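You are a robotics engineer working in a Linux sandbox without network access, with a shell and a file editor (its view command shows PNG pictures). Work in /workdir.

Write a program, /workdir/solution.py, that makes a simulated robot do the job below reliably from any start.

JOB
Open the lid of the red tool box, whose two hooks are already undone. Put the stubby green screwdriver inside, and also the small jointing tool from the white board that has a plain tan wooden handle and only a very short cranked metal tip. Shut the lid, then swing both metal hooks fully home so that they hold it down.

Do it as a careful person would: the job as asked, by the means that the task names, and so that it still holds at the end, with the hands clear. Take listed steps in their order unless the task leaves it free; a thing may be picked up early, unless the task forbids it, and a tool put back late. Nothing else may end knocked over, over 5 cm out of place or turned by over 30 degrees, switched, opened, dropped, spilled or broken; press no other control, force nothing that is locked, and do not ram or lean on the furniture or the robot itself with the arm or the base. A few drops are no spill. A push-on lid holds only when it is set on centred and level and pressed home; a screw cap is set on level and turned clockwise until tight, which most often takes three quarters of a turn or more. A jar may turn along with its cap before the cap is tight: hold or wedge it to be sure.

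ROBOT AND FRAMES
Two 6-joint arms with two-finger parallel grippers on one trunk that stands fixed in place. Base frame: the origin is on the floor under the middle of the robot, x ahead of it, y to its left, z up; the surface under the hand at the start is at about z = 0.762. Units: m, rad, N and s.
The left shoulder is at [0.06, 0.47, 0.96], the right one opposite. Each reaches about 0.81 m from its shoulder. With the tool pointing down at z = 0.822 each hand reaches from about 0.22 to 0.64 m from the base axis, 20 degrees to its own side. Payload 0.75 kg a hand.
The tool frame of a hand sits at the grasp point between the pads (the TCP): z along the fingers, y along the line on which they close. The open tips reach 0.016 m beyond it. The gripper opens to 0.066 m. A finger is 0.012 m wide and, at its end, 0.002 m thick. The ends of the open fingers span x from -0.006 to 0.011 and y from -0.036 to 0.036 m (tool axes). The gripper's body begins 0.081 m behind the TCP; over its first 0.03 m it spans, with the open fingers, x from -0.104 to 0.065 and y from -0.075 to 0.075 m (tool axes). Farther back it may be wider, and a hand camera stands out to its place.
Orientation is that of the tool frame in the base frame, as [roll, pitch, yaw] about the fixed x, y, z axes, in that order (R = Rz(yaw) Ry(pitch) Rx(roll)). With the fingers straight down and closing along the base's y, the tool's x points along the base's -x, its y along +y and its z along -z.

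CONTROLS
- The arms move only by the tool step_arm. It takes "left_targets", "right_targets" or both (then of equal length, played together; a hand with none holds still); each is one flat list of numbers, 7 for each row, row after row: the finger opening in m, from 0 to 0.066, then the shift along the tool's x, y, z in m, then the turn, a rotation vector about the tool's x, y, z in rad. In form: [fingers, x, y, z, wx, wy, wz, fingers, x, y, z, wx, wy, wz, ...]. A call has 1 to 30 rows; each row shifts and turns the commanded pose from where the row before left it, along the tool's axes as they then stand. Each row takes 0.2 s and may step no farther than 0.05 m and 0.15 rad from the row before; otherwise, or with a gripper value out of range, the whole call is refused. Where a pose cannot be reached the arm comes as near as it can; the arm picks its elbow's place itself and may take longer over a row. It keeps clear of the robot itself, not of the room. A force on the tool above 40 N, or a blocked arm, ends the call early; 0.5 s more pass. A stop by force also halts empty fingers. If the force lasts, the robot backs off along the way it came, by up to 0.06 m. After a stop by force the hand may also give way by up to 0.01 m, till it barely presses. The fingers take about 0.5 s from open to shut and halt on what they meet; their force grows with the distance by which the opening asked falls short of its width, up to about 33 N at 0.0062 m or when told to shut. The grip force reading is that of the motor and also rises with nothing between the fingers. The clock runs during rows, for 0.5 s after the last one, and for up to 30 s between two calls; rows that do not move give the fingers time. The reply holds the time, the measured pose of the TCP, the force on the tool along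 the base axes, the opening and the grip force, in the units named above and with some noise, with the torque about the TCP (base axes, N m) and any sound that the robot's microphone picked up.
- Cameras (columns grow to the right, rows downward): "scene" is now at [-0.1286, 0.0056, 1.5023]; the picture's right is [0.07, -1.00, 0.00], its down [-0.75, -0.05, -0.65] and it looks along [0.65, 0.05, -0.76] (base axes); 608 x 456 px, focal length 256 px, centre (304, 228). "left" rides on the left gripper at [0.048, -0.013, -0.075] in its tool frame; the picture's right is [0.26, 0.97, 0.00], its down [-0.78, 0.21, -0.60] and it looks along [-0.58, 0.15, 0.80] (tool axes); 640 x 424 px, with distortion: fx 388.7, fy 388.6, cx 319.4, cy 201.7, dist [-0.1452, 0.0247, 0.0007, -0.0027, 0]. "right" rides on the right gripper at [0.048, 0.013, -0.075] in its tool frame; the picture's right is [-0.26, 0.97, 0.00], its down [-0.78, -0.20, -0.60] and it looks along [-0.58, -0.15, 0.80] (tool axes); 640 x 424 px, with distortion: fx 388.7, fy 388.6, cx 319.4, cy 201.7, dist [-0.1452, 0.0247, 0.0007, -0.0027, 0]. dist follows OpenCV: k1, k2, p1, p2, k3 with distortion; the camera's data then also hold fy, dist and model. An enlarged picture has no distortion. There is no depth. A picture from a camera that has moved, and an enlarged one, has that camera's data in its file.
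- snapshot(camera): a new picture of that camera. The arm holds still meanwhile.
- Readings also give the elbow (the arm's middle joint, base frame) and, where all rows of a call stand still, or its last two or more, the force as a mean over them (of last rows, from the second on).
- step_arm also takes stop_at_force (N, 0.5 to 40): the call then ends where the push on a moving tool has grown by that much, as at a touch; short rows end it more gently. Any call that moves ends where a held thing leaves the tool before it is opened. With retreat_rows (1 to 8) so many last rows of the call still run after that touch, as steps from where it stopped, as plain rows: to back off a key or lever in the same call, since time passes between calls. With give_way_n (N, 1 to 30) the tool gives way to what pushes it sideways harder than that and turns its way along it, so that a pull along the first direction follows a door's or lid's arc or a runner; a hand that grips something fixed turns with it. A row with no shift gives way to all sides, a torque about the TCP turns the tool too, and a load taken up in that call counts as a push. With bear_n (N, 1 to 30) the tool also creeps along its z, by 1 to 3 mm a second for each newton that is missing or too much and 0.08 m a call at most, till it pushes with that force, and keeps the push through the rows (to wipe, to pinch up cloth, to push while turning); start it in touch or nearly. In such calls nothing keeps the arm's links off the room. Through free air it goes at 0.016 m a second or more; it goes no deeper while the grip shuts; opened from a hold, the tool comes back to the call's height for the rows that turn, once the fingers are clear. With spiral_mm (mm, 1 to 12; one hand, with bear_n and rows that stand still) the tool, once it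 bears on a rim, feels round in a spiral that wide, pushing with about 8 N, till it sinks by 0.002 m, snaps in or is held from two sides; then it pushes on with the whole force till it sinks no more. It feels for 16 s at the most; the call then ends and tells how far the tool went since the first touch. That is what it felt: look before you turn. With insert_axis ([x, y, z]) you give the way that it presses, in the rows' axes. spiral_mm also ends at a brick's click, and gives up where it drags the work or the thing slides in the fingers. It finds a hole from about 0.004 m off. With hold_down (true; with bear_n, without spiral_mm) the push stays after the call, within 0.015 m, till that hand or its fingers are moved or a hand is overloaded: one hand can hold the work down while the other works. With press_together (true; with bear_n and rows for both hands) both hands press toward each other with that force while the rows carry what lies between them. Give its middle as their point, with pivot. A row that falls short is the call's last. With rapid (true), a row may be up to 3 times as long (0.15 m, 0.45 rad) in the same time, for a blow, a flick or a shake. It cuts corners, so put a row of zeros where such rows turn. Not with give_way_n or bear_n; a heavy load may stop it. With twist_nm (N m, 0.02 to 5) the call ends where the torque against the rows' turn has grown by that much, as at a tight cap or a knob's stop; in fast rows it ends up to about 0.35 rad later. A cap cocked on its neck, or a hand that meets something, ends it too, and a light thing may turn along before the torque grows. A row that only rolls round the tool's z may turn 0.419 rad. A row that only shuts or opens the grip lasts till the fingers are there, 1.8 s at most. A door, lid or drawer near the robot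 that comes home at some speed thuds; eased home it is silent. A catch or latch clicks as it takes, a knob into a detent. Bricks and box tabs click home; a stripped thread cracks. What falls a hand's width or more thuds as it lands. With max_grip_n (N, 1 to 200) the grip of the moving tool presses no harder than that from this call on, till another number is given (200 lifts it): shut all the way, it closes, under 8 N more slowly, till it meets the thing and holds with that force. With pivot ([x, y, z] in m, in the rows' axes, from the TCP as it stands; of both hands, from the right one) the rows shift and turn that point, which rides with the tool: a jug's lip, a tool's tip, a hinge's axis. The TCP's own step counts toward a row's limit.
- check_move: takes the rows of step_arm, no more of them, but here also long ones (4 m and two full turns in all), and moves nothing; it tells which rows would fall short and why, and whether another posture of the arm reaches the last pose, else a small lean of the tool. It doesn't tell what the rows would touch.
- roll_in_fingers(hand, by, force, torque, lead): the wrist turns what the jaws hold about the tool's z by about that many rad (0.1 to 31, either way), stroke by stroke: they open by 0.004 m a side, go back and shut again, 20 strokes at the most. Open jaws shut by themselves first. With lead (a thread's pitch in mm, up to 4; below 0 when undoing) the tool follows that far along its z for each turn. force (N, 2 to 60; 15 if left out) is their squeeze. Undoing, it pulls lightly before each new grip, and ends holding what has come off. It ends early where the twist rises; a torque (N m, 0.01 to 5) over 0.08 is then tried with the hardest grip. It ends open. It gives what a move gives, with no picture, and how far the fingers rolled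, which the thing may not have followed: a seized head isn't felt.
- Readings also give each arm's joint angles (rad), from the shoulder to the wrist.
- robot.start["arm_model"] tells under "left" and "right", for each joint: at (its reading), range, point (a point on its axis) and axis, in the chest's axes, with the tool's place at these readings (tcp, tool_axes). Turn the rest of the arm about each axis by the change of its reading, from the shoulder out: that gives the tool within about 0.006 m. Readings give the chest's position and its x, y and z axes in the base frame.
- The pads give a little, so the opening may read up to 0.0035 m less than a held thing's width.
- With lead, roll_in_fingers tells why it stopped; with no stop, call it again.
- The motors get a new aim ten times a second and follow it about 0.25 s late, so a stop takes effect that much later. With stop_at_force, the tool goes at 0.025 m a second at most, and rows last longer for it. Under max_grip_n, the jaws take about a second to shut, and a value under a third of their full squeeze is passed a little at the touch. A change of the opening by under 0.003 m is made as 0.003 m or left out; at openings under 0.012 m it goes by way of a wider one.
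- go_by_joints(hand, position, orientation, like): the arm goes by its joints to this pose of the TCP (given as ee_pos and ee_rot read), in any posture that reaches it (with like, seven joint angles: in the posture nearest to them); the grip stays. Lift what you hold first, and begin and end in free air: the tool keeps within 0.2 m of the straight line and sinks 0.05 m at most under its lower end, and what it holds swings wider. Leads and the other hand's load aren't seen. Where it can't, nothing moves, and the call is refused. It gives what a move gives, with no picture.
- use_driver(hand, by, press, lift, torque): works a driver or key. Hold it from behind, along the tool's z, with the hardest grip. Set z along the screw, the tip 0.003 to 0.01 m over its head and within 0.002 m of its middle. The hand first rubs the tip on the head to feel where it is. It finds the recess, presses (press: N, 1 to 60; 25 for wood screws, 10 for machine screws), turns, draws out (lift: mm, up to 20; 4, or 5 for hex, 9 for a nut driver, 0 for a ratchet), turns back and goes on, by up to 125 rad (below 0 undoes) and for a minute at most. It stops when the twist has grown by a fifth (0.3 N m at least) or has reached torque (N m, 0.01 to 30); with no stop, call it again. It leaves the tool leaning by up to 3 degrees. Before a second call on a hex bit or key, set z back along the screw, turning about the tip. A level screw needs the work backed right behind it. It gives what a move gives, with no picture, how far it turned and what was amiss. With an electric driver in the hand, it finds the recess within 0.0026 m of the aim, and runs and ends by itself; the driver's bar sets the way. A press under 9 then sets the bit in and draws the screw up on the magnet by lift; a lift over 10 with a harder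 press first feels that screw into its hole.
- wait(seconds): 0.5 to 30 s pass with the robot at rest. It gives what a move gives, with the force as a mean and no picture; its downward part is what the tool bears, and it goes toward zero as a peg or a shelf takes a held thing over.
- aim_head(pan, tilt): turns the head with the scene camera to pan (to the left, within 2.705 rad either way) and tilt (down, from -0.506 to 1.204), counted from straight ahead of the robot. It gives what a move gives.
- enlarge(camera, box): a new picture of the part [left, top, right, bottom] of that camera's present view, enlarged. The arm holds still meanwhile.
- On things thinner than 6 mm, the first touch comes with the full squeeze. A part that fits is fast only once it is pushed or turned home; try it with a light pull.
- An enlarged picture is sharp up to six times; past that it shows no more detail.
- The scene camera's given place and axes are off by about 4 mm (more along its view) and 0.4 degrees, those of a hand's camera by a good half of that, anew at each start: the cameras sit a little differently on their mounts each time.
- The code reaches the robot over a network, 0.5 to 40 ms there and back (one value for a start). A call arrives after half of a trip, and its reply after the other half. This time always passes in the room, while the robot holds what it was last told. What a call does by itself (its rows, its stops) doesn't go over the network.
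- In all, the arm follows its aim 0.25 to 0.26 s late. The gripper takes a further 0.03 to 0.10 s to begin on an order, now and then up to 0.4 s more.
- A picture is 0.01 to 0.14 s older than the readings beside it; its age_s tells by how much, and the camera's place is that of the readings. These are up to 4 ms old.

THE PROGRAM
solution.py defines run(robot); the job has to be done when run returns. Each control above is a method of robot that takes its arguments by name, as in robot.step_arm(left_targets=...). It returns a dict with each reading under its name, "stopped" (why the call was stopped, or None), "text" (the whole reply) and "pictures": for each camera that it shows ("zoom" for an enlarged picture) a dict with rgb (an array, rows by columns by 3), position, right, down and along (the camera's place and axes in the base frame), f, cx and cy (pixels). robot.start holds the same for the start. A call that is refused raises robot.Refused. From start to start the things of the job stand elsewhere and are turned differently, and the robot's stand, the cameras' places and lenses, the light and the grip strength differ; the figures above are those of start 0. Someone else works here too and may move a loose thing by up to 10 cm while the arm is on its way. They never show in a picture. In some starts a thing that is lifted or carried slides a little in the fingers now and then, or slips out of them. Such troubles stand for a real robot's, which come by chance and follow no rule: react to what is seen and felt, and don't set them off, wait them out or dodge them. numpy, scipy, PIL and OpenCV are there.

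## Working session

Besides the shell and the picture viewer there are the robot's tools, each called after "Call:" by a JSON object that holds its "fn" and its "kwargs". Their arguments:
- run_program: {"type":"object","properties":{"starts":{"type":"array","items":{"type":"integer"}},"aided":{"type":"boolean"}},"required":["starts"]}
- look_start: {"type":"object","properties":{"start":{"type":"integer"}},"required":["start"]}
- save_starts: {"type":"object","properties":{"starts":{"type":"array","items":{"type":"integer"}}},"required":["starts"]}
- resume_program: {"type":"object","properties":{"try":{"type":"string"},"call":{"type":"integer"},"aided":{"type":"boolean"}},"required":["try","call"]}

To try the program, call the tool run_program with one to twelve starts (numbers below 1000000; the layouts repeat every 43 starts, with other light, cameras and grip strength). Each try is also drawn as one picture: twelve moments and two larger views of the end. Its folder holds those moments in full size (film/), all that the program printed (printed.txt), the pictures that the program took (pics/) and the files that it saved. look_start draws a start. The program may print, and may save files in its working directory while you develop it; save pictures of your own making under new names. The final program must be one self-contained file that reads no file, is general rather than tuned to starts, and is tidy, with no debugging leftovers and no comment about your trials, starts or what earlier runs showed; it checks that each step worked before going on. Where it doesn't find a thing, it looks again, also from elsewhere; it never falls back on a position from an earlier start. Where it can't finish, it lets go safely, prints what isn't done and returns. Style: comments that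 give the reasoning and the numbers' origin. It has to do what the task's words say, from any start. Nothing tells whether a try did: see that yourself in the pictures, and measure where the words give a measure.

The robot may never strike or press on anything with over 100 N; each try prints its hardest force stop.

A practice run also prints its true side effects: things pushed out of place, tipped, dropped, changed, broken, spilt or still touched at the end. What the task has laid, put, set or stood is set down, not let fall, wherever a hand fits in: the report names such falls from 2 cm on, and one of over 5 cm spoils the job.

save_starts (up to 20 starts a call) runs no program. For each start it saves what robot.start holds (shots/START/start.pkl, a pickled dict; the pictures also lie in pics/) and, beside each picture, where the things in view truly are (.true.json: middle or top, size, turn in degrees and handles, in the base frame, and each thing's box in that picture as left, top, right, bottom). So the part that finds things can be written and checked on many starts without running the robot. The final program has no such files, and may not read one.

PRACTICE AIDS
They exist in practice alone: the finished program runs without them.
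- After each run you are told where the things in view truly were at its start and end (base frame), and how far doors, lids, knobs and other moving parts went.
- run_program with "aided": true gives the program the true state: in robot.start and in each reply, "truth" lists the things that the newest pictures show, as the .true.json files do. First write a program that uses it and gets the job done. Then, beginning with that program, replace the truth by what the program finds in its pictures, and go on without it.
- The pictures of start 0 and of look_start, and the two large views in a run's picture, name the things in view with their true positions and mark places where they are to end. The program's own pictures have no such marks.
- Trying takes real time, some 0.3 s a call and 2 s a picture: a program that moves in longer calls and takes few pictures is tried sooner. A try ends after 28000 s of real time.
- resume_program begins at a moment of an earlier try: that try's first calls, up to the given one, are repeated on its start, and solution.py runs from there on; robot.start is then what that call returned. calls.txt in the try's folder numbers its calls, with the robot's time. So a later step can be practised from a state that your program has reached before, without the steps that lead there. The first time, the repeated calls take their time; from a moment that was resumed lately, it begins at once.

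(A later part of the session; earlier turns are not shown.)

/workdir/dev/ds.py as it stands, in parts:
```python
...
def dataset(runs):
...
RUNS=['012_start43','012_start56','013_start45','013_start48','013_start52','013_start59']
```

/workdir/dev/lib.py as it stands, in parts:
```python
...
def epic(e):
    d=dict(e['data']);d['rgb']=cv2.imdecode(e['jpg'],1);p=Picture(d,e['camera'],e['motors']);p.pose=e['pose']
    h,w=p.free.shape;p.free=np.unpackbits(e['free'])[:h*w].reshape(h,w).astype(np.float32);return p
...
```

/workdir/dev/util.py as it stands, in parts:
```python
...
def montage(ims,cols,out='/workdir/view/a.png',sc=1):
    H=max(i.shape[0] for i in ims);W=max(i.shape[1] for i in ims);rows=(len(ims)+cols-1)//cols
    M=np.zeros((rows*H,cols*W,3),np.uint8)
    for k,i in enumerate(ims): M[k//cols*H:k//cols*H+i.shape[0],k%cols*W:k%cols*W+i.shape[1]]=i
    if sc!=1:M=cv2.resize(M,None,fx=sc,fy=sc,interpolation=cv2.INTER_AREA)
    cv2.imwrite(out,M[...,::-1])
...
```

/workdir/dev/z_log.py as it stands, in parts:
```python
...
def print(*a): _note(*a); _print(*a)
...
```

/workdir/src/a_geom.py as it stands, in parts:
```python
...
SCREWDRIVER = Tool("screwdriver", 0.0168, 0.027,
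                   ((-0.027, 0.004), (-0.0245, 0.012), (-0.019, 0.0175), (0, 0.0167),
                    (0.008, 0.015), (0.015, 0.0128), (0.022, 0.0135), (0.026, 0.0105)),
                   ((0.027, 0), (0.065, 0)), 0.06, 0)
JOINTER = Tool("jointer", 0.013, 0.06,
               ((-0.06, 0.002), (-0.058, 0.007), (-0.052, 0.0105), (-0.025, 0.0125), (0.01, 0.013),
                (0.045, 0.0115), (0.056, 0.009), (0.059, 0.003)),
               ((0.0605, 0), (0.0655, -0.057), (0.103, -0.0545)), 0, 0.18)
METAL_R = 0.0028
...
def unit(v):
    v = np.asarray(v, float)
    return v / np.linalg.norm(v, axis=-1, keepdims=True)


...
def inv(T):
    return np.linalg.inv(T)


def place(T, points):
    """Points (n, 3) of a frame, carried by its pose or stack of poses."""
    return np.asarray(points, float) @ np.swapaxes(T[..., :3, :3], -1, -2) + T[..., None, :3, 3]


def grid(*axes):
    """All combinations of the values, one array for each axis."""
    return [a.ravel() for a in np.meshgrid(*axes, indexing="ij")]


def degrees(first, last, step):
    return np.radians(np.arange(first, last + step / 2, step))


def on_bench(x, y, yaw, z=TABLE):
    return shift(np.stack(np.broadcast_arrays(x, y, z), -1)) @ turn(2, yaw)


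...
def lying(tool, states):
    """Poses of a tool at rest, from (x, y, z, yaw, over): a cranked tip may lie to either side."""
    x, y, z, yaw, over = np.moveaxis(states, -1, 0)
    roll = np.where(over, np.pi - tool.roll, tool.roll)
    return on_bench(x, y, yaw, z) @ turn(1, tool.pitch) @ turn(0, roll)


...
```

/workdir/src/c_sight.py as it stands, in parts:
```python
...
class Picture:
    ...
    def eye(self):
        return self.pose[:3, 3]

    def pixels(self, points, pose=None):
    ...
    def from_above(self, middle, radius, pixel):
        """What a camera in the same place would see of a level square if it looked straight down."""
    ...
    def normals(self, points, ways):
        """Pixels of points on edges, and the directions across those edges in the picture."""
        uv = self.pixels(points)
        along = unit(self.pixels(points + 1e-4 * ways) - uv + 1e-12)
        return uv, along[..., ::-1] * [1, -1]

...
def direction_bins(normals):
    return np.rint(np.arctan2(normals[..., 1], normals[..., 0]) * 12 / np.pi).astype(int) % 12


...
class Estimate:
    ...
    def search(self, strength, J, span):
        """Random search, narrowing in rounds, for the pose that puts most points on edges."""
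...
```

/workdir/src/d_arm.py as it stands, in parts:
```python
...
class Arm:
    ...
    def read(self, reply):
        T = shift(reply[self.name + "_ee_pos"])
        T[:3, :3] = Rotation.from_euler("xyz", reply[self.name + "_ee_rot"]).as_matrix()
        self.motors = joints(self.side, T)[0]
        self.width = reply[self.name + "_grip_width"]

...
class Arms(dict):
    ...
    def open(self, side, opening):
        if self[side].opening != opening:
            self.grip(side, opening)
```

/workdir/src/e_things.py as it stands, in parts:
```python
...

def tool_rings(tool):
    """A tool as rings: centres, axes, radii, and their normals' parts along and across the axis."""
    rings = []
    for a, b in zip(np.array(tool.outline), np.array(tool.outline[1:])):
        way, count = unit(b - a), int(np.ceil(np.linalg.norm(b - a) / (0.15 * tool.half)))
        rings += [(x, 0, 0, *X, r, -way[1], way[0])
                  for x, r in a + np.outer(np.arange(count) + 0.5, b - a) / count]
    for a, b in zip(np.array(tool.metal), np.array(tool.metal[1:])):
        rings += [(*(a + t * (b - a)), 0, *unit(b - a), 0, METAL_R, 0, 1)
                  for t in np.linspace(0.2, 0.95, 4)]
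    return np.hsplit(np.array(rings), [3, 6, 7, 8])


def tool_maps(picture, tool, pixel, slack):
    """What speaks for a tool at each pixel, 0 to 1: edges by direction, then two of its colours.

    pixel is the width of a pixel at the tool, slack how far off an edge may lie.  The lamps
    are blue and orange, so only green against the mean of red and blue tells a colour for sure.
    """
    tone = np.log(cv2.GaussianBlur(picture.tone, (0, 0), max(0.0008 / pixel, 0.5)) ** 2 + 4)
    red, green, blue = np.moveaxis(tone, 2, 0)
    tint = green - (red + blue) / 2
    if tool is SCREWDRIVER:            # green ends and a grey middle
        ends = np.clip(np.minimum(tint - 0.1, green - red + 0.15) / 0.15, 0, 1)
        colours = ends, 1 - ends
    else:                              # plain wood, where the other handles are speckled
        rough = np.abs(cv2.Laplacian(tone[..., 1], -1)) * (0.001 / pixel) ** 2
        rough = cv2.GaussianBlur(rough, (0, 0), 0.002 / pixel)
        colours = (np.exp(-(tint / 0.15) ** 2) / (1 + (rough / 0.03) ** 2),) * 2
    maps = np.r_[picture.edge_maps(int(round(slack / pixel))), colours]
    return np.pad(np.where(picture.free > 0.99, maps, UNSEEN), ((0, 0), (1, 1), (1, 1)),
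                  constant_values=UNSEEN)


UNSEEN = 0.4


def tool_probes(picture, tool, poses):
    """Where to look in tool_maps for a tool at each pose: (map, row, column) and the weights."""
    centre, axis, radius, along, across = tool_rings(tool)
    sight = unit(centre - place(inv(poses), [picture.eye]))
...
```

View /workdir/view/a.png

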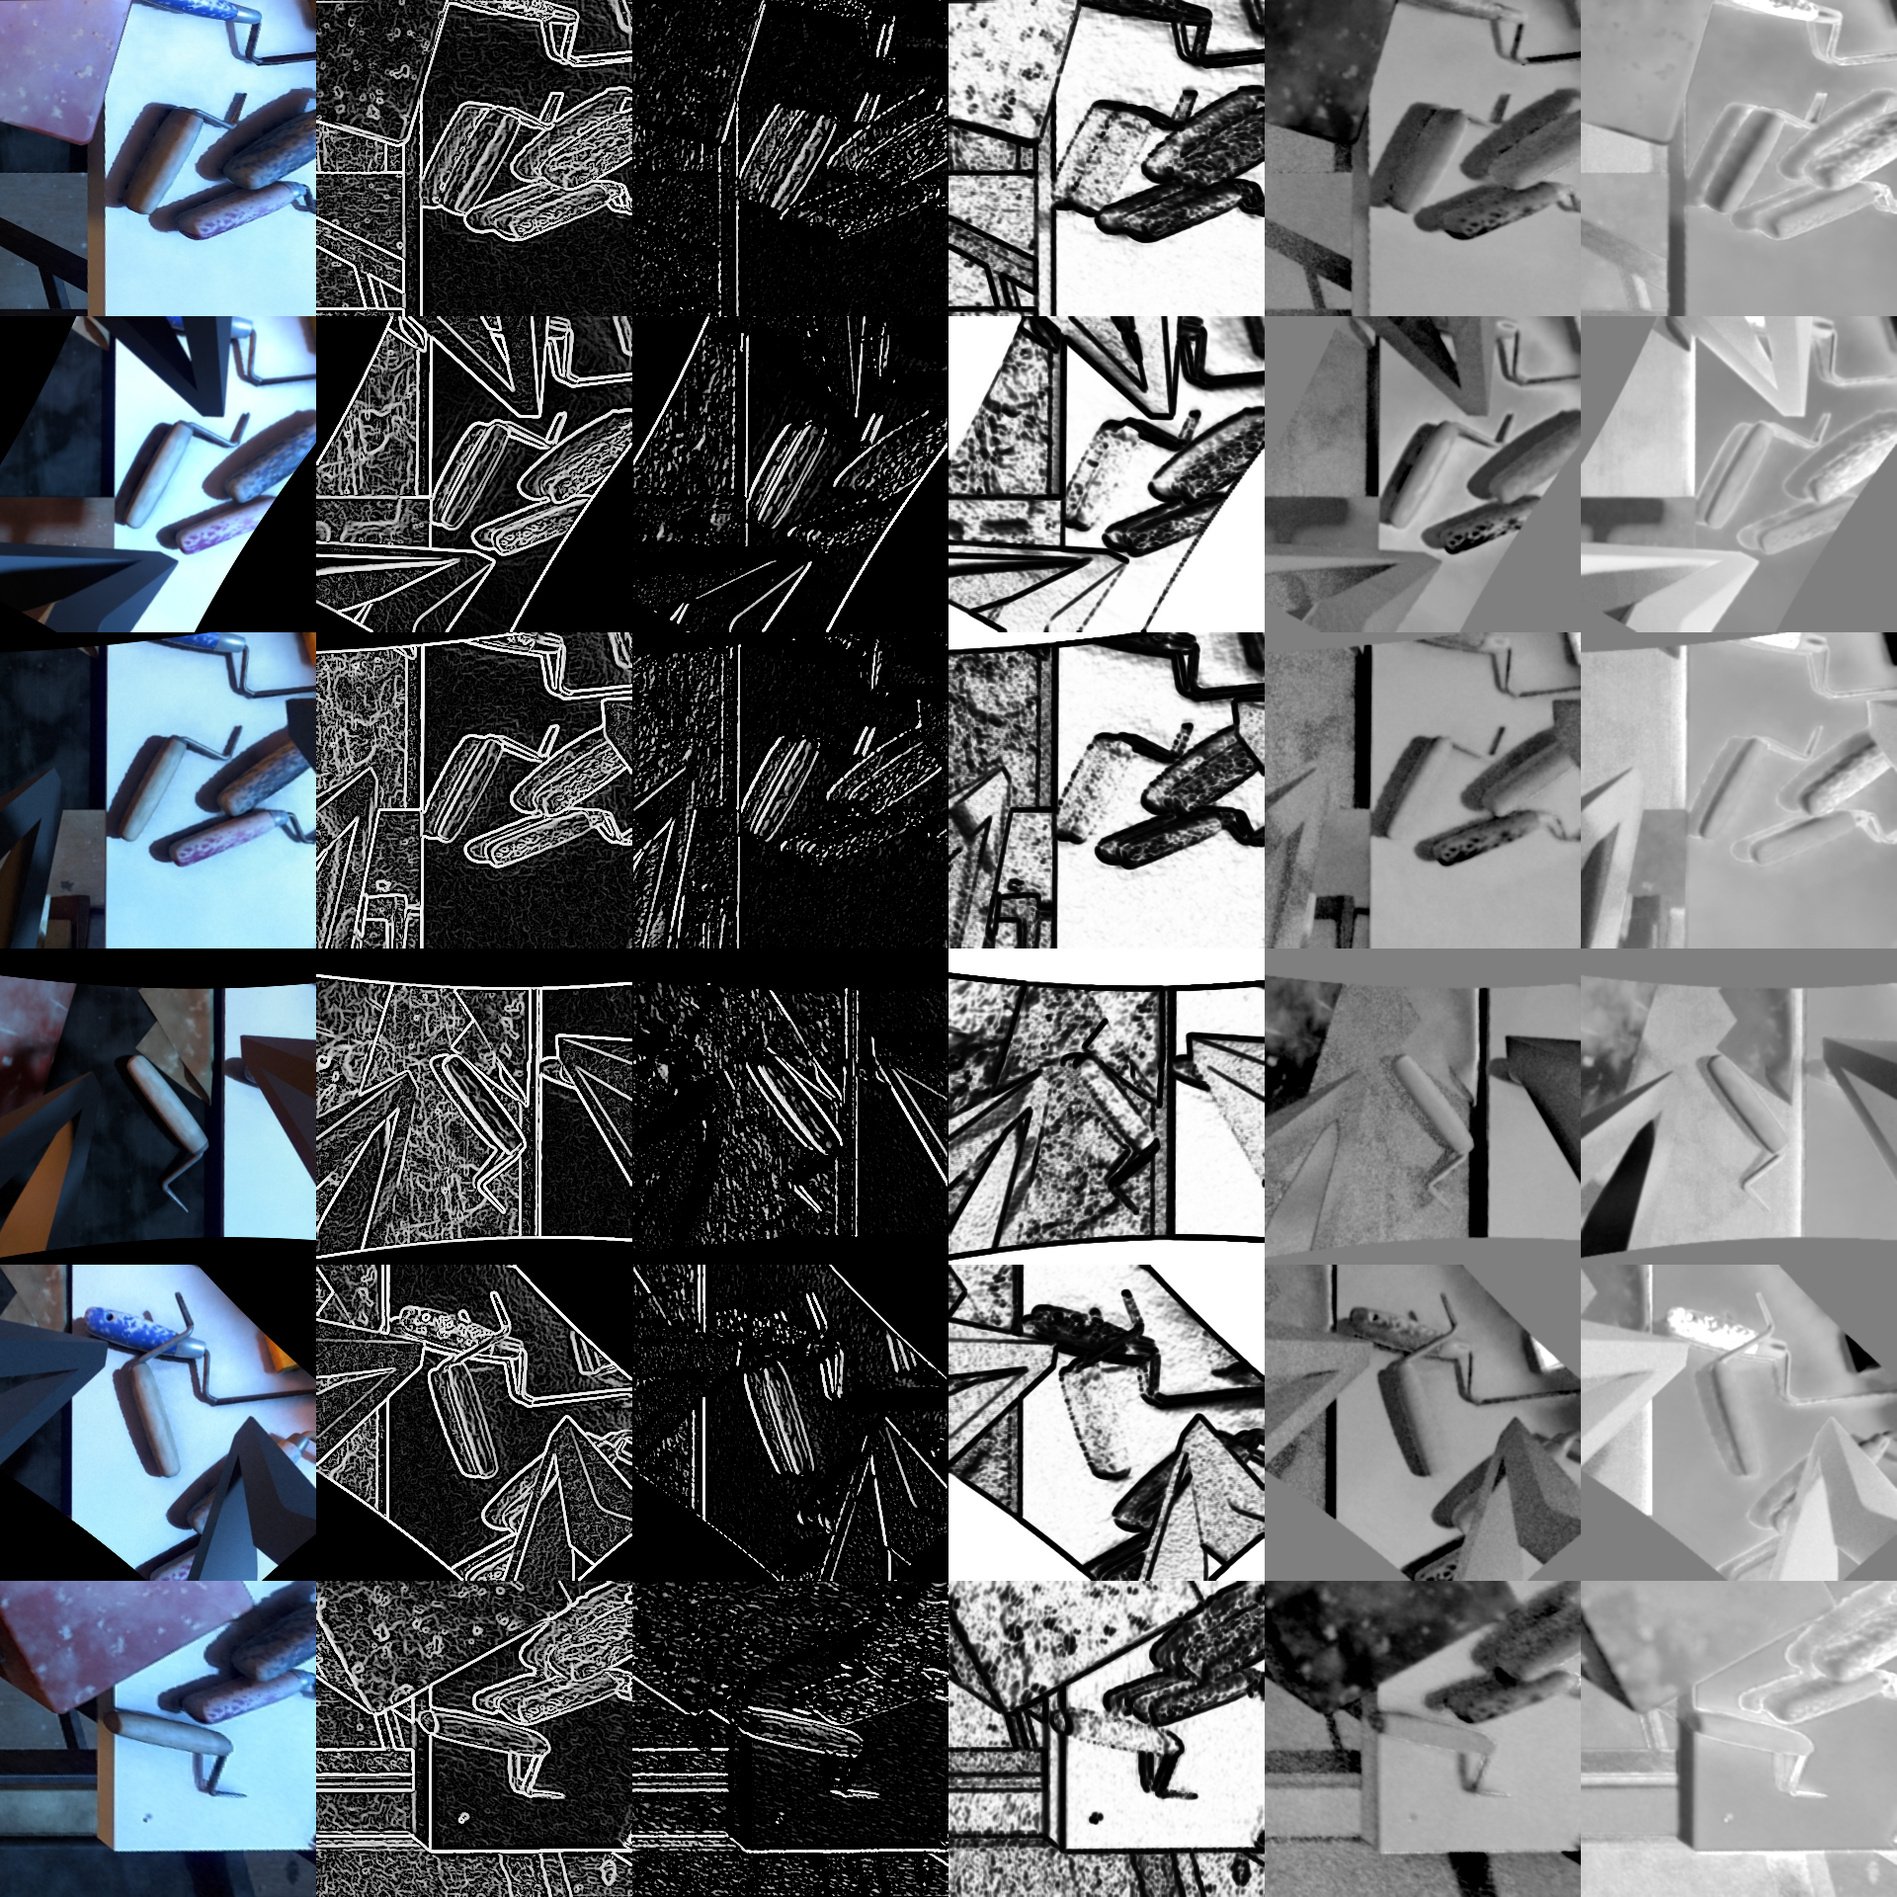

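```bash
cd /workdir && export OMP_NUM_THREADS=1 && python - <<'E'
s=open('src/e_things.py').read()
s=s[:s.index('def tool_rings')]+'''def tool_rings(tool):
    """A tool as rings: centre, axis, radius, the normal's parts along and across, and a label.

    The label is 0 on the handle and counts on along the straight pieces of the metal.
    """
    rings = []
    for a, b in zip(np.array(tool.outline), np.array(tool.outline[1:])):
        way, count = unit(b - a), int(np.ceil(np.linalg.norm(b - a) / (0.15 * tool.half)))
        rings += [(x, 0, 0, *X, r, -way[1], way[0], 0)
                  for x, r in a + np.outer(np.arange(count) + 0.5, b - a) / count]
    for label, (a, b) in enumerate(zip(np.array(tool.metal), np.array(tool.metal[1:])), 1):
        rings += [(*(a + t * (b - a)), 0, *unit(b - a), 0, METAL_R, 0, 1, label)
                  for t in np.linspace(0.2, 0.92, 5)]
    return np.hsplit(np.array(rings), [3, 6, 7, 8, 9])


class ToolSearch:
    """Looks for a tool in a picture, near a point and at about its height.

    The picture is redrawn as from above, a millimetre to the pixel.  A match is scored part by
    part (each flank, each piece of metal, the handle's skin), and every part has to agree.
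    """
    PIXEL, UNSEEN = 0.001, 0.3

    def __init__(self, picture, tool, middle, radius):
        self.tool, self.middle, self.radius = tool, middle, radius
        self.top = top = picture.from_above(middle, radius + 2 * tool.half + 0.05, self.PIXEL)
        tone = cv2.GaussianBlur(np.log(np.float32(top.rgb) + 15), (0, 0), 0.7)
        gx, gy = (cv2.Sobel(tone, -1, *d) / 8 for d in ((1, 0), (0, 1)))
        xx, xy, yy = ((a * b).mean(2) for a, b in ((gx, gx), (gx, gy), (gy, gy)))
        ways = np.float32([(np.cos(a), np.sin(a)) for a in degrees(0, 165, 15)])
        slopes = [np.sqrt(np.abs(xx * c * c + 2 * xy * c * s + yy * s * s)) for c, s in ways]
        edges = []
        for k, way in enumerate(ways):     # an edge is steeper than its flanks, mere shading is not
            flanks = sum(cv2.warpAffine(slopes[k], np.c_[np.eye(2), step * way], xx.shape[::-1])
                         for step in (-2.5, 2.5))
            sharp = np.maximum(slopes[k] - slopes[k - 6] - K1 * flanks, 0)
            edges.append(sharp / (sharp + K2))
        if tool is SCREWDRIVER:            # green ends and a grey middle
            # The lamps are blue and orange, so green is told against the mean of red and blue.
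            red, green, blue = np.moveaxis(cv2.blur(tone, (3, 3)), 2, 0)
            ends = np.clip(np.minimum(green - (red + blue) / 2 - 0.08, green - red + 0.15) / 0.12, 0, 1)
            skin = [ends, 1 - ends]
        else:                              # plain along its axis, where the others are speckled
            skin = [1 / (1 + (cv2.blur(slopes[k - 6], (3, 3)) / K3) ** 2) for k in range(12)]
        self.edges, self.skin = edges, skin

    def maps(self, slack):
        """What speaks for the tool at each pixel, 0 to 1; an edge may lie slack pixels off."""
        disc = cv2.getStructuringElement(cv2.MORPH_ELLIPSE, (2 * slack + 1,) * 2)
        maps = [cv2.blur(cv2.dilate(edge, disc), (3, 3)) for edge in self.edges] + self.skin
        return np.where(self.top.free > 0.99, maps, np.float32(self.UNSEEN))

    def probes(self, states):
        """Where to look in the maps for each state, as (map, row, column), and each part's weights."""
        tool, top, poses = self.tool, self.top, lying(self.tool, states)
        centre, axis, radius, along, across, label = tool_rings(tool)
        sight = unit(centre - place(inv(poses), [top.eye]))
        ahead = (sight * axis).sum(-1, keepdims=True)
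        away = unit(sight - ahead * axis)
        side = np.cross(axis, away)
        # The outline lies where the surface's normal is square to the line of sight.
        cos = -along * ahead / (across * np.sqrt(1 - ahead ** 2))
        radials = [np.clip(cos, -1, 1) * away + s * np.sqrt(np.maximum(1 - cos ** 2, 0)) * side
                   for s in (-1, 1)]
        points = [centre + radius * radial for radial in radials]
        ways = [np.cross(along * axis + across * radial, sight) for radial in radials]
        on_outline = np.abs(cos[..., 0]) < 1
        labels = [np.where(on_outline, label[:, 0] or_flank, -9) for flank in (0, -1)]
'''.replace("""        labels = [np.where(on_outline, label[:, 0] or_flank, -9) for flank in (0, -1)]
""","""        parts = [np.where(label[:, 0], 1 + label[:, 0], np.where(on_outline, flank, -1))
                 for flank in (0, 1)]
        body = (radius[:, 0] > 0.7 * tool.radius)
        band = np.digitize(centre[body, 0], (-0.7 * tool.half, 0.56 * tool.half))
        for s in (-0.55, 0, 0.55):
            points.append((centre + radius * (s * side - np.sqrt(1 - s * s) * away))[:, body])
            ways.append(0 * points[-1] + X)
            parts.append(0 * parts[0][:, body] + 1 + len(tool.metal) + band * (tool is SCREWDRIVER))
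        points, ways, parts = (np.concatenate(a, 1) for a in (points, ways, parts))
        uv, normal = top.normals(place(poses, points), ways @ np.swapaxes(poses[:, :3, :3], 1, 2))
        layers, skin = direction_bins(normal), np.s_[:, 2 * len(centre):]
        layers[skin] = 12 + (np.tile(band % 2, 3) if tool is SCREWDRIVER else layers[skin])
        weights = parts[:, None] == np.arange(parts.max() + 1)[:, None]
        u, v = np.moveaxis(np.clip(np.rint(uv).astype(int), 0, len(top.rgb) - 1), -1, 0)
        return (layers, v, u), np.float32(weights / weights.sum(2, keepdims=True))

    def scan(self, yaws):
        \"\"\"Rough states of the best matches, each in a place of its own, the best first.\"\"\"
        yaw, over = grid(yaws, range(1 + (self.tool is JOINTER)))
        states = np.c_[np.tile(self.middle, (len(yaw), 1)), yaw, over]
        maps, n, found = self.maps(2), int(self.radius / self.PIXEL), []
        (layers, rows, columns), weights = self.probes(states)
        for state, weight, *probes in zip(states, weights, layers, rows, columns):
            values = np.array([maps[k, v - n:v + n:3, u - n:u + n:3] for k, v, u in zip(*probes)])
            score = np.tensordot(weight, values, 1).prod(0)
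            v, u = np.unravel_index(score.argmax(), score.shape)
            found.append((-score.max(), *(state + self.PIXEL * np.r_[3 * u - n, n - 3 * v, 0, 0, 0])))
        best = []
        for state in np.array(sorted(found))[:, 1:]:
            if all(np.linalg.norm((state - other) * [1, 1, 1, 0.05, 1]) > 0.02 for other in best):
                best.append(state)
        return best

    def refine(self, state, free=False):
        \"\"\"Improves a state, its height too if that is free, by a narrowing random search.\"\"\"
        random = np.random.default_rng(0)
        sight, states = state[:3] - self.top.eye, state[None]
        for slack, spreads in ((2, (1, 0.6)), (1, (0.4, 0.2))):
            maps = self.maps(slack)
            for spread in spreads:
                steps = spread * random.normal(size=(200, 5)) * [0.002, 0.002, 0.008 * free, 0.04, 0]
                steps[:, :2] += steps[:, 2:3] * sight[:2] / sight[2]       # along the line of sight
                states = np.r_[states, np.resize(states, steps.shape) + steps]
                probes, weights = self.probes(states)
                parts = (weights * maps[probes][:, None]).sum(2)
                scores = parts.prod(1) ** (1 / parts.shape[1])
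                states = states[np.argsort(-scores)[:10]]
        self.parts = parts[scores.argmax()]
        return scores.max(), states[0]
K1, K2, K3 = 0.35, 0.015, 0.012
""")
open('src/e_things.py','w').write(s)
E
cat > dev/f3.py <<'E'
exec(open('ds.py').read())
def overlay(S,st,col=(255,0,0),im=None):
    (l,v,u),w=S.probes(st[None]);im=S.top.rgb.copy() if im is None else im
    for a,b,c,k in zip(u[0],v[0],w[0].sum(0),l[0]):
        if c>0 and k<12:im[b,a]=col
    return im
def evaluate(tool,verbose=True,runs=RUNS):
    R=[];ims=[]
    for run,e,t,st in dataset(runs):
        p=epic(e);T=on_bench(*st[:2],st[3],st[2]);d=np.linalg.norm(p.eye-st[:3]);t0=time.time()
        if t is not tool and (e['camera']==0 or d<0.2): continue
        if e['camera']==0: mid=np.r_[0.55,np.sign(st[1])*0.3,st[2]];rad=0.3
        else: mid=st[:3]+[0.02,-0.02,0];rad=0.2 if d>0.28 else 0.1 if d>0.2 else 0.035
        if t is not tool: mid[2]=0.785
        S=ToolSearch(p,tool,mid,rad);c=S.scan(degrees(0,355,5))[:4];f=[(*S.refine(s),S.parts) for s in c]
        ok=lambda s:t is tool and np.linalg.norm(s[:2]-st[:2])<0.02 and np.cos(s[3]-st[3])>0.97 and s[4]==st[4]
        good=max([x for x in f if ok(x[1])],key=lambda x:x[0],default=None);bad=max([x for x in f if not(t is tool and np.linalg.norm(x[1][:2]-st[:2])<0.03)],key=lambda x:x[0],default=None)
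        rank=next((i for i,x in enumerate(f) if ok(x[1])),-1)
        kind='neg' if t is not tool else 'scene' if e['camera']==0 else 'far' if d>0.28 else 'mid' if d>0.2 else 'near'
        if not good and t is tool: good=(*S.refine(st),S.parts)
        z=(S.refine(good[1],True)[1][2]-st[2])*1000 if good and kind in('mid','far') else 0
        R.append((kind,good[0] if good else 0,bad[0] if bad else 0,rank,z))
        if verbose and (kind!='neg' and (rank!=0 or good[0]<0.55) or bad and bad[0]>0.5):
            print(run[-2:],e['call'],kind,rank,'%.2f'%R[-1][1],good and good[2].round(2),'%.2f'%R[-1][2],bad and bad[2].round(2),'%.1fs'%(time.time()-t0))
            im=overlay(S,good[1],(0,255,0)) if good else None
            if bad: im=overlay(S,bad[1],im=im)
            u,v=S.top.pixels((bad if bad and bad[0]>0.45 or not good else good)[1][:3]);ims.append(label(cv2.getRectSubPix(im,(260,260),(float(u),float(v))),run[-2:]+' %d'%e['call']))
    for kind in('scene','far','mid','near','neg'):
        a=np.array([r[1:] for r in R if r[0]==kind])
        if len(a): print(kind,len(a),'rank0',(a[:,2]==0).sum(),'missed',(a[:,2]<0).sum(),'true',np.percentile(a[:,0],[0,10,50]).round(2),'false',np.percentile(a[:,1],[50,90,100]).round(2),'z',np.percentile(a[:,3],[0,10,50,90,100]).round(0))
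    if ims: montage(ims[:35],7)
if __name__=='__main__': evaluate(JOINTER if sys.argv[1]=='j' else SCREWDRIVER)
E
cd dev; time python f3.py j
```

```text
43 18 scene 0 0.67 [0.75 0.67 0.73 0.58 0.63] 0.50 [0.71 0.51 0.3  0.54 0.55] 1.4s
43 20 far 0 0.65 [0.7  0.46 0.75 0.74 0.66] 0.54 [0.51 0.61 0.56 0.72 0.38] 0.7s
43 81 mid 0 0.73 [0.67 0.81 0.68 0.83 0.69] 0.52 [0.65 0.62 0.3  0.52 0.59] 0.4s
43 85 near 0 0.54 [0.49 0.42 0.65 0.7  0.5 ] 0.40 [0.45 0.4  0.3  0.3  0.64] 0.2s
56 18 scene 0 0.59 [0.63 0.37 0.83 0.66 0.58] 0.57 [0.59 0.67 0.26 0.73 0.8 ] 1.2s
56 20 far 0 0.66 [0.59 0.55 0.81 0.74 0.63] 0.53 [0.44 0.33 0.6  0.87 0.57] 0.7s
45 24 near 0 0.51 [0.44 0.55 0.59 0.53 0.47] 0.00 None 0.2s
45 39 far 0 0.69 [0.59 0.61 0.73 0.93 0.64] 0.56 [0.49 0.54 0.54 0.8  0.47] 0.7s
45 61 scene 0 0.73 [0.71 0.74 0.7  0.8  0.69] 0.50 [0.54 0.46 0.65 0.36 0.55] 1.2s
45 63 far 0 0.68 [0.57 0.66 0.67 0.83 0.69] 0.51 [0.46 0.5  0.63 0.65 0.37] 0.6s
45 82 scene 0 0.78 [0.84 0.77 0.77 0.77 0.73] 0.51 [0.54 0.46 0.73 0.34 0.57] 1.2s
45 84 far 0 0.71 [0.75 0.63 0.66 0.8  0.72] 0.53 [0.5  0.52 0.55 0.76 0.38] 0.7s
45 90 near 0 0.50 [0.64 0.5  0.56 0.3  0.6 ] 0.45 [0.54 0.34 0.38 0.3  0.84] 0.2s
45 118 neg -1 0.00 None 0.50 [0.78 0.34 0.76 0.38 0.41] 0.3s
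48 16 scene 0 0.63 [0.59 0.68 0.72 0.58 0.59] 0.52 [0.56 0.3  0.76 0.7  0.45] 1.2s
48 18 far 0 0.71 [0.69 0.72 0.78 0.77 0.6 ] 0.50 [0.61 0.7  0.55 0.38 0.36] 0.6s
48 24 near 0 0.55 [0.44 0.51 0.64 0.67 0.51] 0.41 [0.42 0.4  0.33 0.3  0.71] 0.2s
48 37 scene 0 0.74 [0.64 0.72 0.83 0.86 0.66] 0.52 [0.54 0.28 0.77 0.69 0.45] 1.2s
48 39 far 0 0.74 [0.71 0.7  0.82 0.93 0.58] 0.55 [0.77 0.58 0.78 0.29 0.52] 0.6s
48 60 scene 0 0.63 [0.66 0.56 0.6  0.8  0.55] 0.57 [0.67 0.45 0.81 0.49 0.51] 1.2s
48 67 near 0 0.58 [0.79 0.63 0.49 0.42 0.65] 0.50 [0.34 0.21 0.8  0.79 0.71] 0.2s
48 69 near 0 0.52 [0.6  0.44 0.5  0.68 0.41] 0.49 [0.55 0.22 0.49 0.59 0.79] 0.2s
48 84 scene -1 0.34 [0.13 0.23 0.48 0.44 0.73] 0.53 [0.52 0.33 0.75 0.75 0.44] 1.4s
48 118 neg -1 0.00 None 0.50 [0.59 0.45 0.39 0.49 0.65] 0.6s
52 18 far 1 0.54 [0.73 0.63 0.52 0.3  0.64] 0.44 [0.54 0.43 0.32 0.44 0.52] 0.7s
52 20 mid 1 0.60 [0.76 0.85 0.63 0.3  0.67] 0.54 [0.42 0.61 0.59 0.77 0.41] 0.3s
52 38 scene 0 0.66 [0.77 0.59 0.8  0.57 0.59] 0.52 [0.53 0.64 0.26 0.53 0.79] 1.2s
52 40 far 0 0.65 [0.66 0.68 0.77 0.56 0.62] 0.55 [0.73 0.41 0.44 0.42 0.9 ] 0.6s
52 42 mid 0 0.63 [0.7  0.72 0.81 0.38 0.65] 0.55 [0.7  0.32 0.73 0.34 0.9 ] 0.3s
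52 45 near -1 0.50 [0.62 0.78 0.3  0.3  0.7 ] 0.52 [0.38 0.41 0.46 0.7  0.74] 0.2s
52 47 near -1 0.46 [0.59 0.69 0.3  0.3  0.53] 0.48 [0.46 0.28 0.46 0.65 0.67] 0.2s
52 60 scene 0 0.49 [0.28 0.39 0.77 0.6  0.57] 0.46 [0.48 0.63 0.21 0.47 0.67] 1.2s
52 62 far 2 0.50 [0.27 0.48 0.59 0.68 0.62] 0.50 [0.66 0.51 0.32 0.37 0.73] 0.7s
52 64 mid 1 0.55 [0.66 0.68 0.47 0.35 0.69] 0.47 [0.24 0.29 0.65 0.64 0.81] 0.4s
52 90 neg -1 0.00 None 0.57 [0.71 0.82 0.31 0.53 0.64] 0.6s
59 16 scene -1 0.35 [0.51 0.26 0.23 0.31 0.55] 0.48 [0.45 0.62 0.29 0.42 0.76] 1.4s
59 18 far 0 0.67 [0.66 0.68 0.78 0.63 0.64] 0.52 [0.51 0.56 0.48 0.67 0.42] 0.6s
59 20 mid 0 0.65 [0.57 0.71 0.82 0.57 0.61] 0.51 [0.53 0.42 0.52 0.86 0.35] 0.3s
59 38 scene 0 0.75 [0.83 0.79 0.81 0.74 0.61] 0.50 [0.42 0.68 0.31 0.55 0.68] 1.2s
59 40 far 0 0.57 [0.65 0.64 0.73 0.3  0.67] 0.53 [0.47 0.44 0.52 0.76 0.48] 0.7s
59 42 mid 1 0.55 [0.77 0.74 0.45 0.3  0.65] 0.00 None 0.4s
59 59 scene 0 0.71 [0.8  0.67 0.8  0.72 0.6 ] 0.51 [0.49 0.59 0.35 0.51 0.69] 1.2s
59 61 far 0 0.75 [0.71 0.74 0.77 0.9  0.66] 0.50 [0.38 0.5  0.73 0.38 0.62] 0.6s
59 80 scene 0 0.68 [0.75 0.67 0.71 0.73 0.56] 0.51 [0.74 0.55 0.46 0.52 0.33] 1.2s
59 82 far 0 0.68 [0.56 0.68 0.7  0.92 0.61] 0.52 [0.44 0.33 0.56 0.68 0.69] 0.6s
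59 114 neg -1 0.00 None 0.54 [0.68 0.6  0.26 0.55 0.75] 0.6s
scene 17 rank0 15 missed 2 true [0.34 0.44 0.66] false [0.51 0.55 0.57] z [0. 0. 0. 0. 0.]
far 17 rank0 15 missed 0 true [0.5  0.56 0.68] false [0.52 0.55 0.56] z [-33. -27. -11.   1.  15.]
mid 16 rank0 13 missed 0 true [0.55 0.57 0.7 ] false [0.43 0.53 0.55] z [-24. -17.  -9.   0.   9.]
near 30 rank0 28 missed 2 true [0.46 0.51 0.62] false [0.41 0.48 0.52] z [0. 0. 0. 0. 0.]
neg 33 rank0 0 missed 33 true [0. 0. 0.] false [0.44 0.5  0.57] z [0. 0. 0. 0. 0.]
real	0m59.088s
user	0m56.650s
sys	0m4.740s
```

View /workdir/view/a.png

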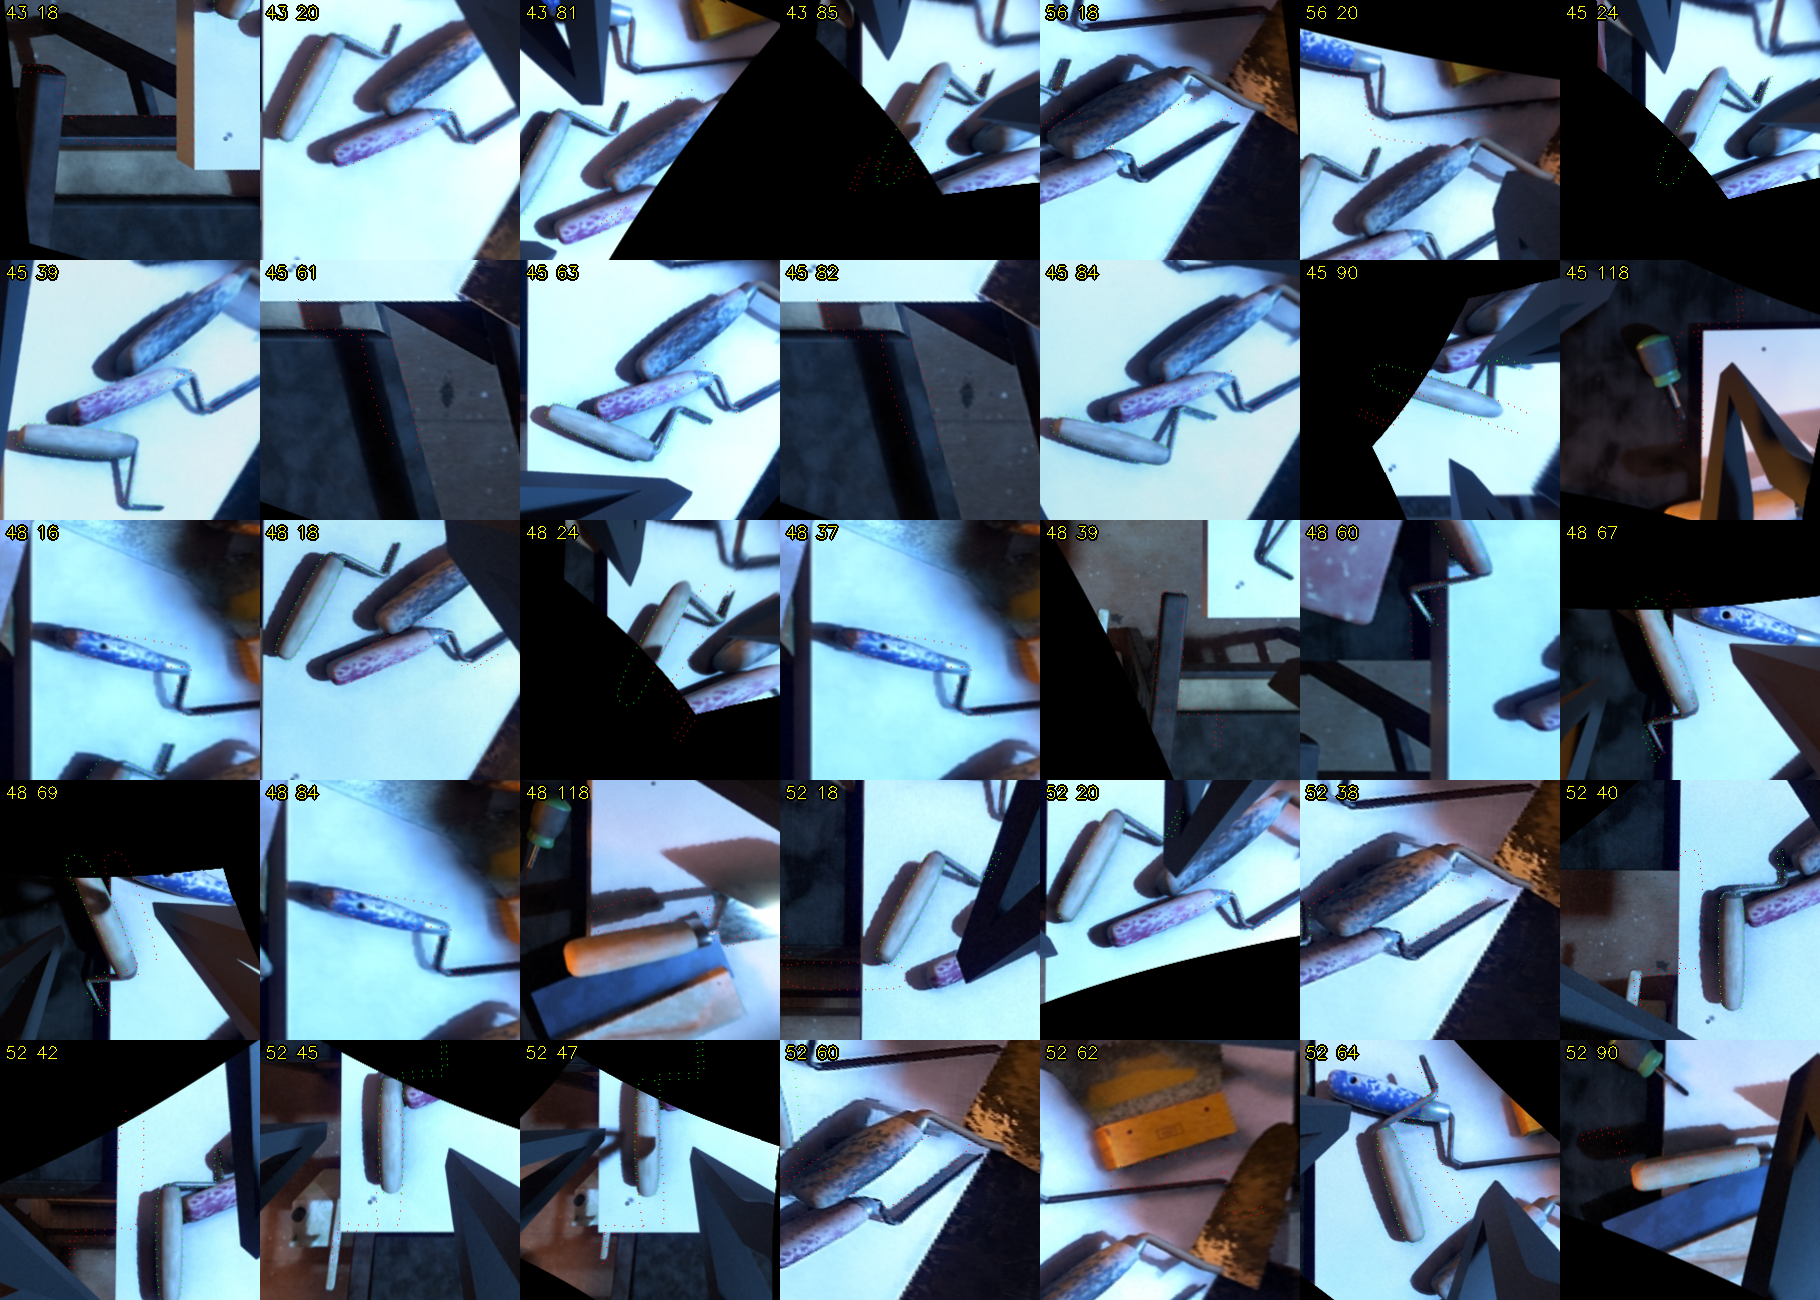

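```bash
cd /workdir/dev && export OMP_NUM_THREADS=1 && cat > f4.py <<'E'
exec(open('ds.py').read())
name=sys.argv[1];base=JOINTER if name=='j' else SCREWDRIVER
items=[]
for run,e,t,st in dataset(RUNS):
    tr=e['truth']['short jointer' if t is JOINTER else 'stubby screwdriver']
    if t is not base or e['camera']==0 or (t is JOINTER and tr['tilt']>10):continue
    p=epic(e)
    if np.linalg.norm(p.eye-st[:3])>0.28: continue
    S=ToolSearch(p,t,st[:3],0.0);sc,s=S.refine(st);sc,s=S.refine(s)
    m={k:np.float16(S.maps(k)) for k in(1,2)};S.maps=lambda k,m=m:m[k];S.edges=S.skin=None
    if sc>0.55:items.append([S,s])
print(len(items))
def mk(v):
    global JOINTER,SCREWDRIVER,METAL_R
    n=len(base.outline);o=np.array(base.outline)+v[:2*n].reshape(n,2);m=np.array(base.metal,float);m.flat[0]+=v[2*n];m.flat[2:]+=v[2*n+1:2*n+m.size-1]
    if name!='j':m[1,1]=0
    t=base._replace(outline=tuple(map(tuple,o)),metal=tuple(map(tuple,m)),roll=base.roll+20*v[-2]*(name=='j'),pitch=base.pitch+20*v[-3]);METAL_R=0.0028+v[-1]
    if name=='j':JOINTER=t
    else:SCREWDRIVER=t
    for S,s in items:S.tool=t
    return t
def total(v):
    mk(v);r=[]
    for S,s in items:
        pr,w=S.probes(s+jit);parts=(w*S.maps(1)[pr][:,None]).sum(2);r.append((parts.prod(1)**(1/parts.shape[1])).mean())
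    return np.mean(r)
jit=np.random.default_rng(0).normal(size=(6,5))*[0.0003,0.0003,0,0.002,0]
n=len(base.outline);v=np.zeros(2*n+2*len(base.metal)-1+3)
free=[2*i+1 for i in range(1,n-1)]+[0,2,2*n-4,2*n-2]+list(range(2*n,len(v)))
for it in range(4):
    best=total(v)
    for i in free:
        if i in(2*n+1,) and name!='j' or (name=='j' and i==2*n+3):continue
        for d in(0.0005,-0.0005):
            for _ in range(4):
                w=v.copy();w[i]+=d;sc=total(w)
                if sc>best+2e-4:best,v=sc,w
                else:break
    t=mk(v)
    for item in items:item[1]=item[0].refine(item[1])[1]
    print(it,best,np.round(np.array(t.outline)*1000,1).tolist(),np.round(np.array(t.metal)*1000,1).tolist(),t.pitch,t.roll,METAL_R,flush=True)
z=[(S.refine(s,True)[1][2]-s[2])*1000 for S,s in items];print(np.round(z))
E
(python f4.py j > /tmp/j.txt 2>&1 & python f4.py s > /tmp/s.txt 2>&1; wait); cat /tmp/j.txt /tmp/s.txt
```

```text
31
0 0.67503554 [[-58.0, 2.0], [-58.0, 7.0], [-52.0, 10.5], [-25.0, 12.5], [10.0, 13.0], [45.0, 11.5], [56.0, 9.0], [59.0, 3.0]] [[60.5, 0.0], [65.5, -56.5], [103.0, -54.5]] 0.0 0.19 0.0028
1 0.68227464 [[-58.0, 2.0], [-58.0, 7.0], [-52.0, 10.5], [-25.0, 12.5], [10.0, 13.0], [45.0, 11.5], [56.0, 9.0], [59.0, 3.0]] [[60.5, 0.0], [65.5, -56.5], [103.0, -54.5]] 0.0 0.19 0.0028
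2 0.68317956 [[-58.0, 2.0], [-58.0, 7.0], [-52.0, 10.5], [-25.0, 12.5], [10.0, 13.0], [45.0, 11.5], [56.0, 9.0], [59.0, 3.0]] [[60.5, 0.0], [65.5, -56.0], [103.0, -54.5]] 0.0 0.19 0.0028
3 0.6839728 [[-58.0, 2.0], [-58.0, 7.0], [-52.0, 10.5], [-25.0, 12.5], [10.0, 13.0], [45.0, 11.5], [56.0, 9.0], [59.0, 3.0]] [[60.5, 0.0], [65.5, -56.0], [103.0, -54.5]] 0.0 0.19 0.0028
[-14. -16.  -8. -13.   3.  -5.  -6. -26. -16.  -9.   0.  -5.  -5.   0.  -1.   0. -10. -11.  -6. -25.  -6. -19. -12.  -3.  -6. -14.  -1.   0.  -5.  -3.  -3.]
50
0 0.8730498 [[-27.0, 4.0], [-24.5, 12.0], [-19.0, 17.5], [0.0, 17.2], [8.0, 15.5], [15.0, 13.3], [22.0, 13.5], [26.0, 10.5]] [[27.5, 0.0], [65.0, 0.0]] 0.06 0.0 0.0028
1 0.8749527 [[-27.0, 4.0], [-24.5, 12.0], [-19.0, 17.5], [0.0, 17.2], [8.0, 15.5], [15.0, 13.3], [22.0, 13.5], [26.0, 10.5]] [[28.0, 0.0], [65.0, 0.0]] 0.06 0.0 0.0028
2 0.87490416 [[-27.0, 4.0], [-24.5, 12.0], [-19.0, 17.5], [0.0, 17.2], [8.0, 15.5], [15.0, 13.3], [22.0, 13.5], [26.0, 10.5]] [[28.0, 0.0], [65.0, 0.0]] 0.06 0.0 0.0028
3 0.8760788 [[-27.0, 4.0], [-24.5, 12.0], [-19.0, 17.5], [0.0, 17.2], [8.0, 15.5], [15.0, 13.3], [22.0, 13.5], [26.0, 10.5]] [[28.0, 0.0], [65.0, 0.0]] 0.06 0.0 0.0028
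[ 1.  0. -1.  0. -2. -3.  0. -4. -3.  0. -2.  0. -4.  0. -2.  0.  0.  0.  0.  3.  0.  0.  0.  0.  0.  3.  0.  0.  0.  2.  3.  0. -2. 12.  8. 10.  0.  0.  2.
  0.  0.  0.  0.  3.  0.  3. -4. -8.  0.  2.]
```

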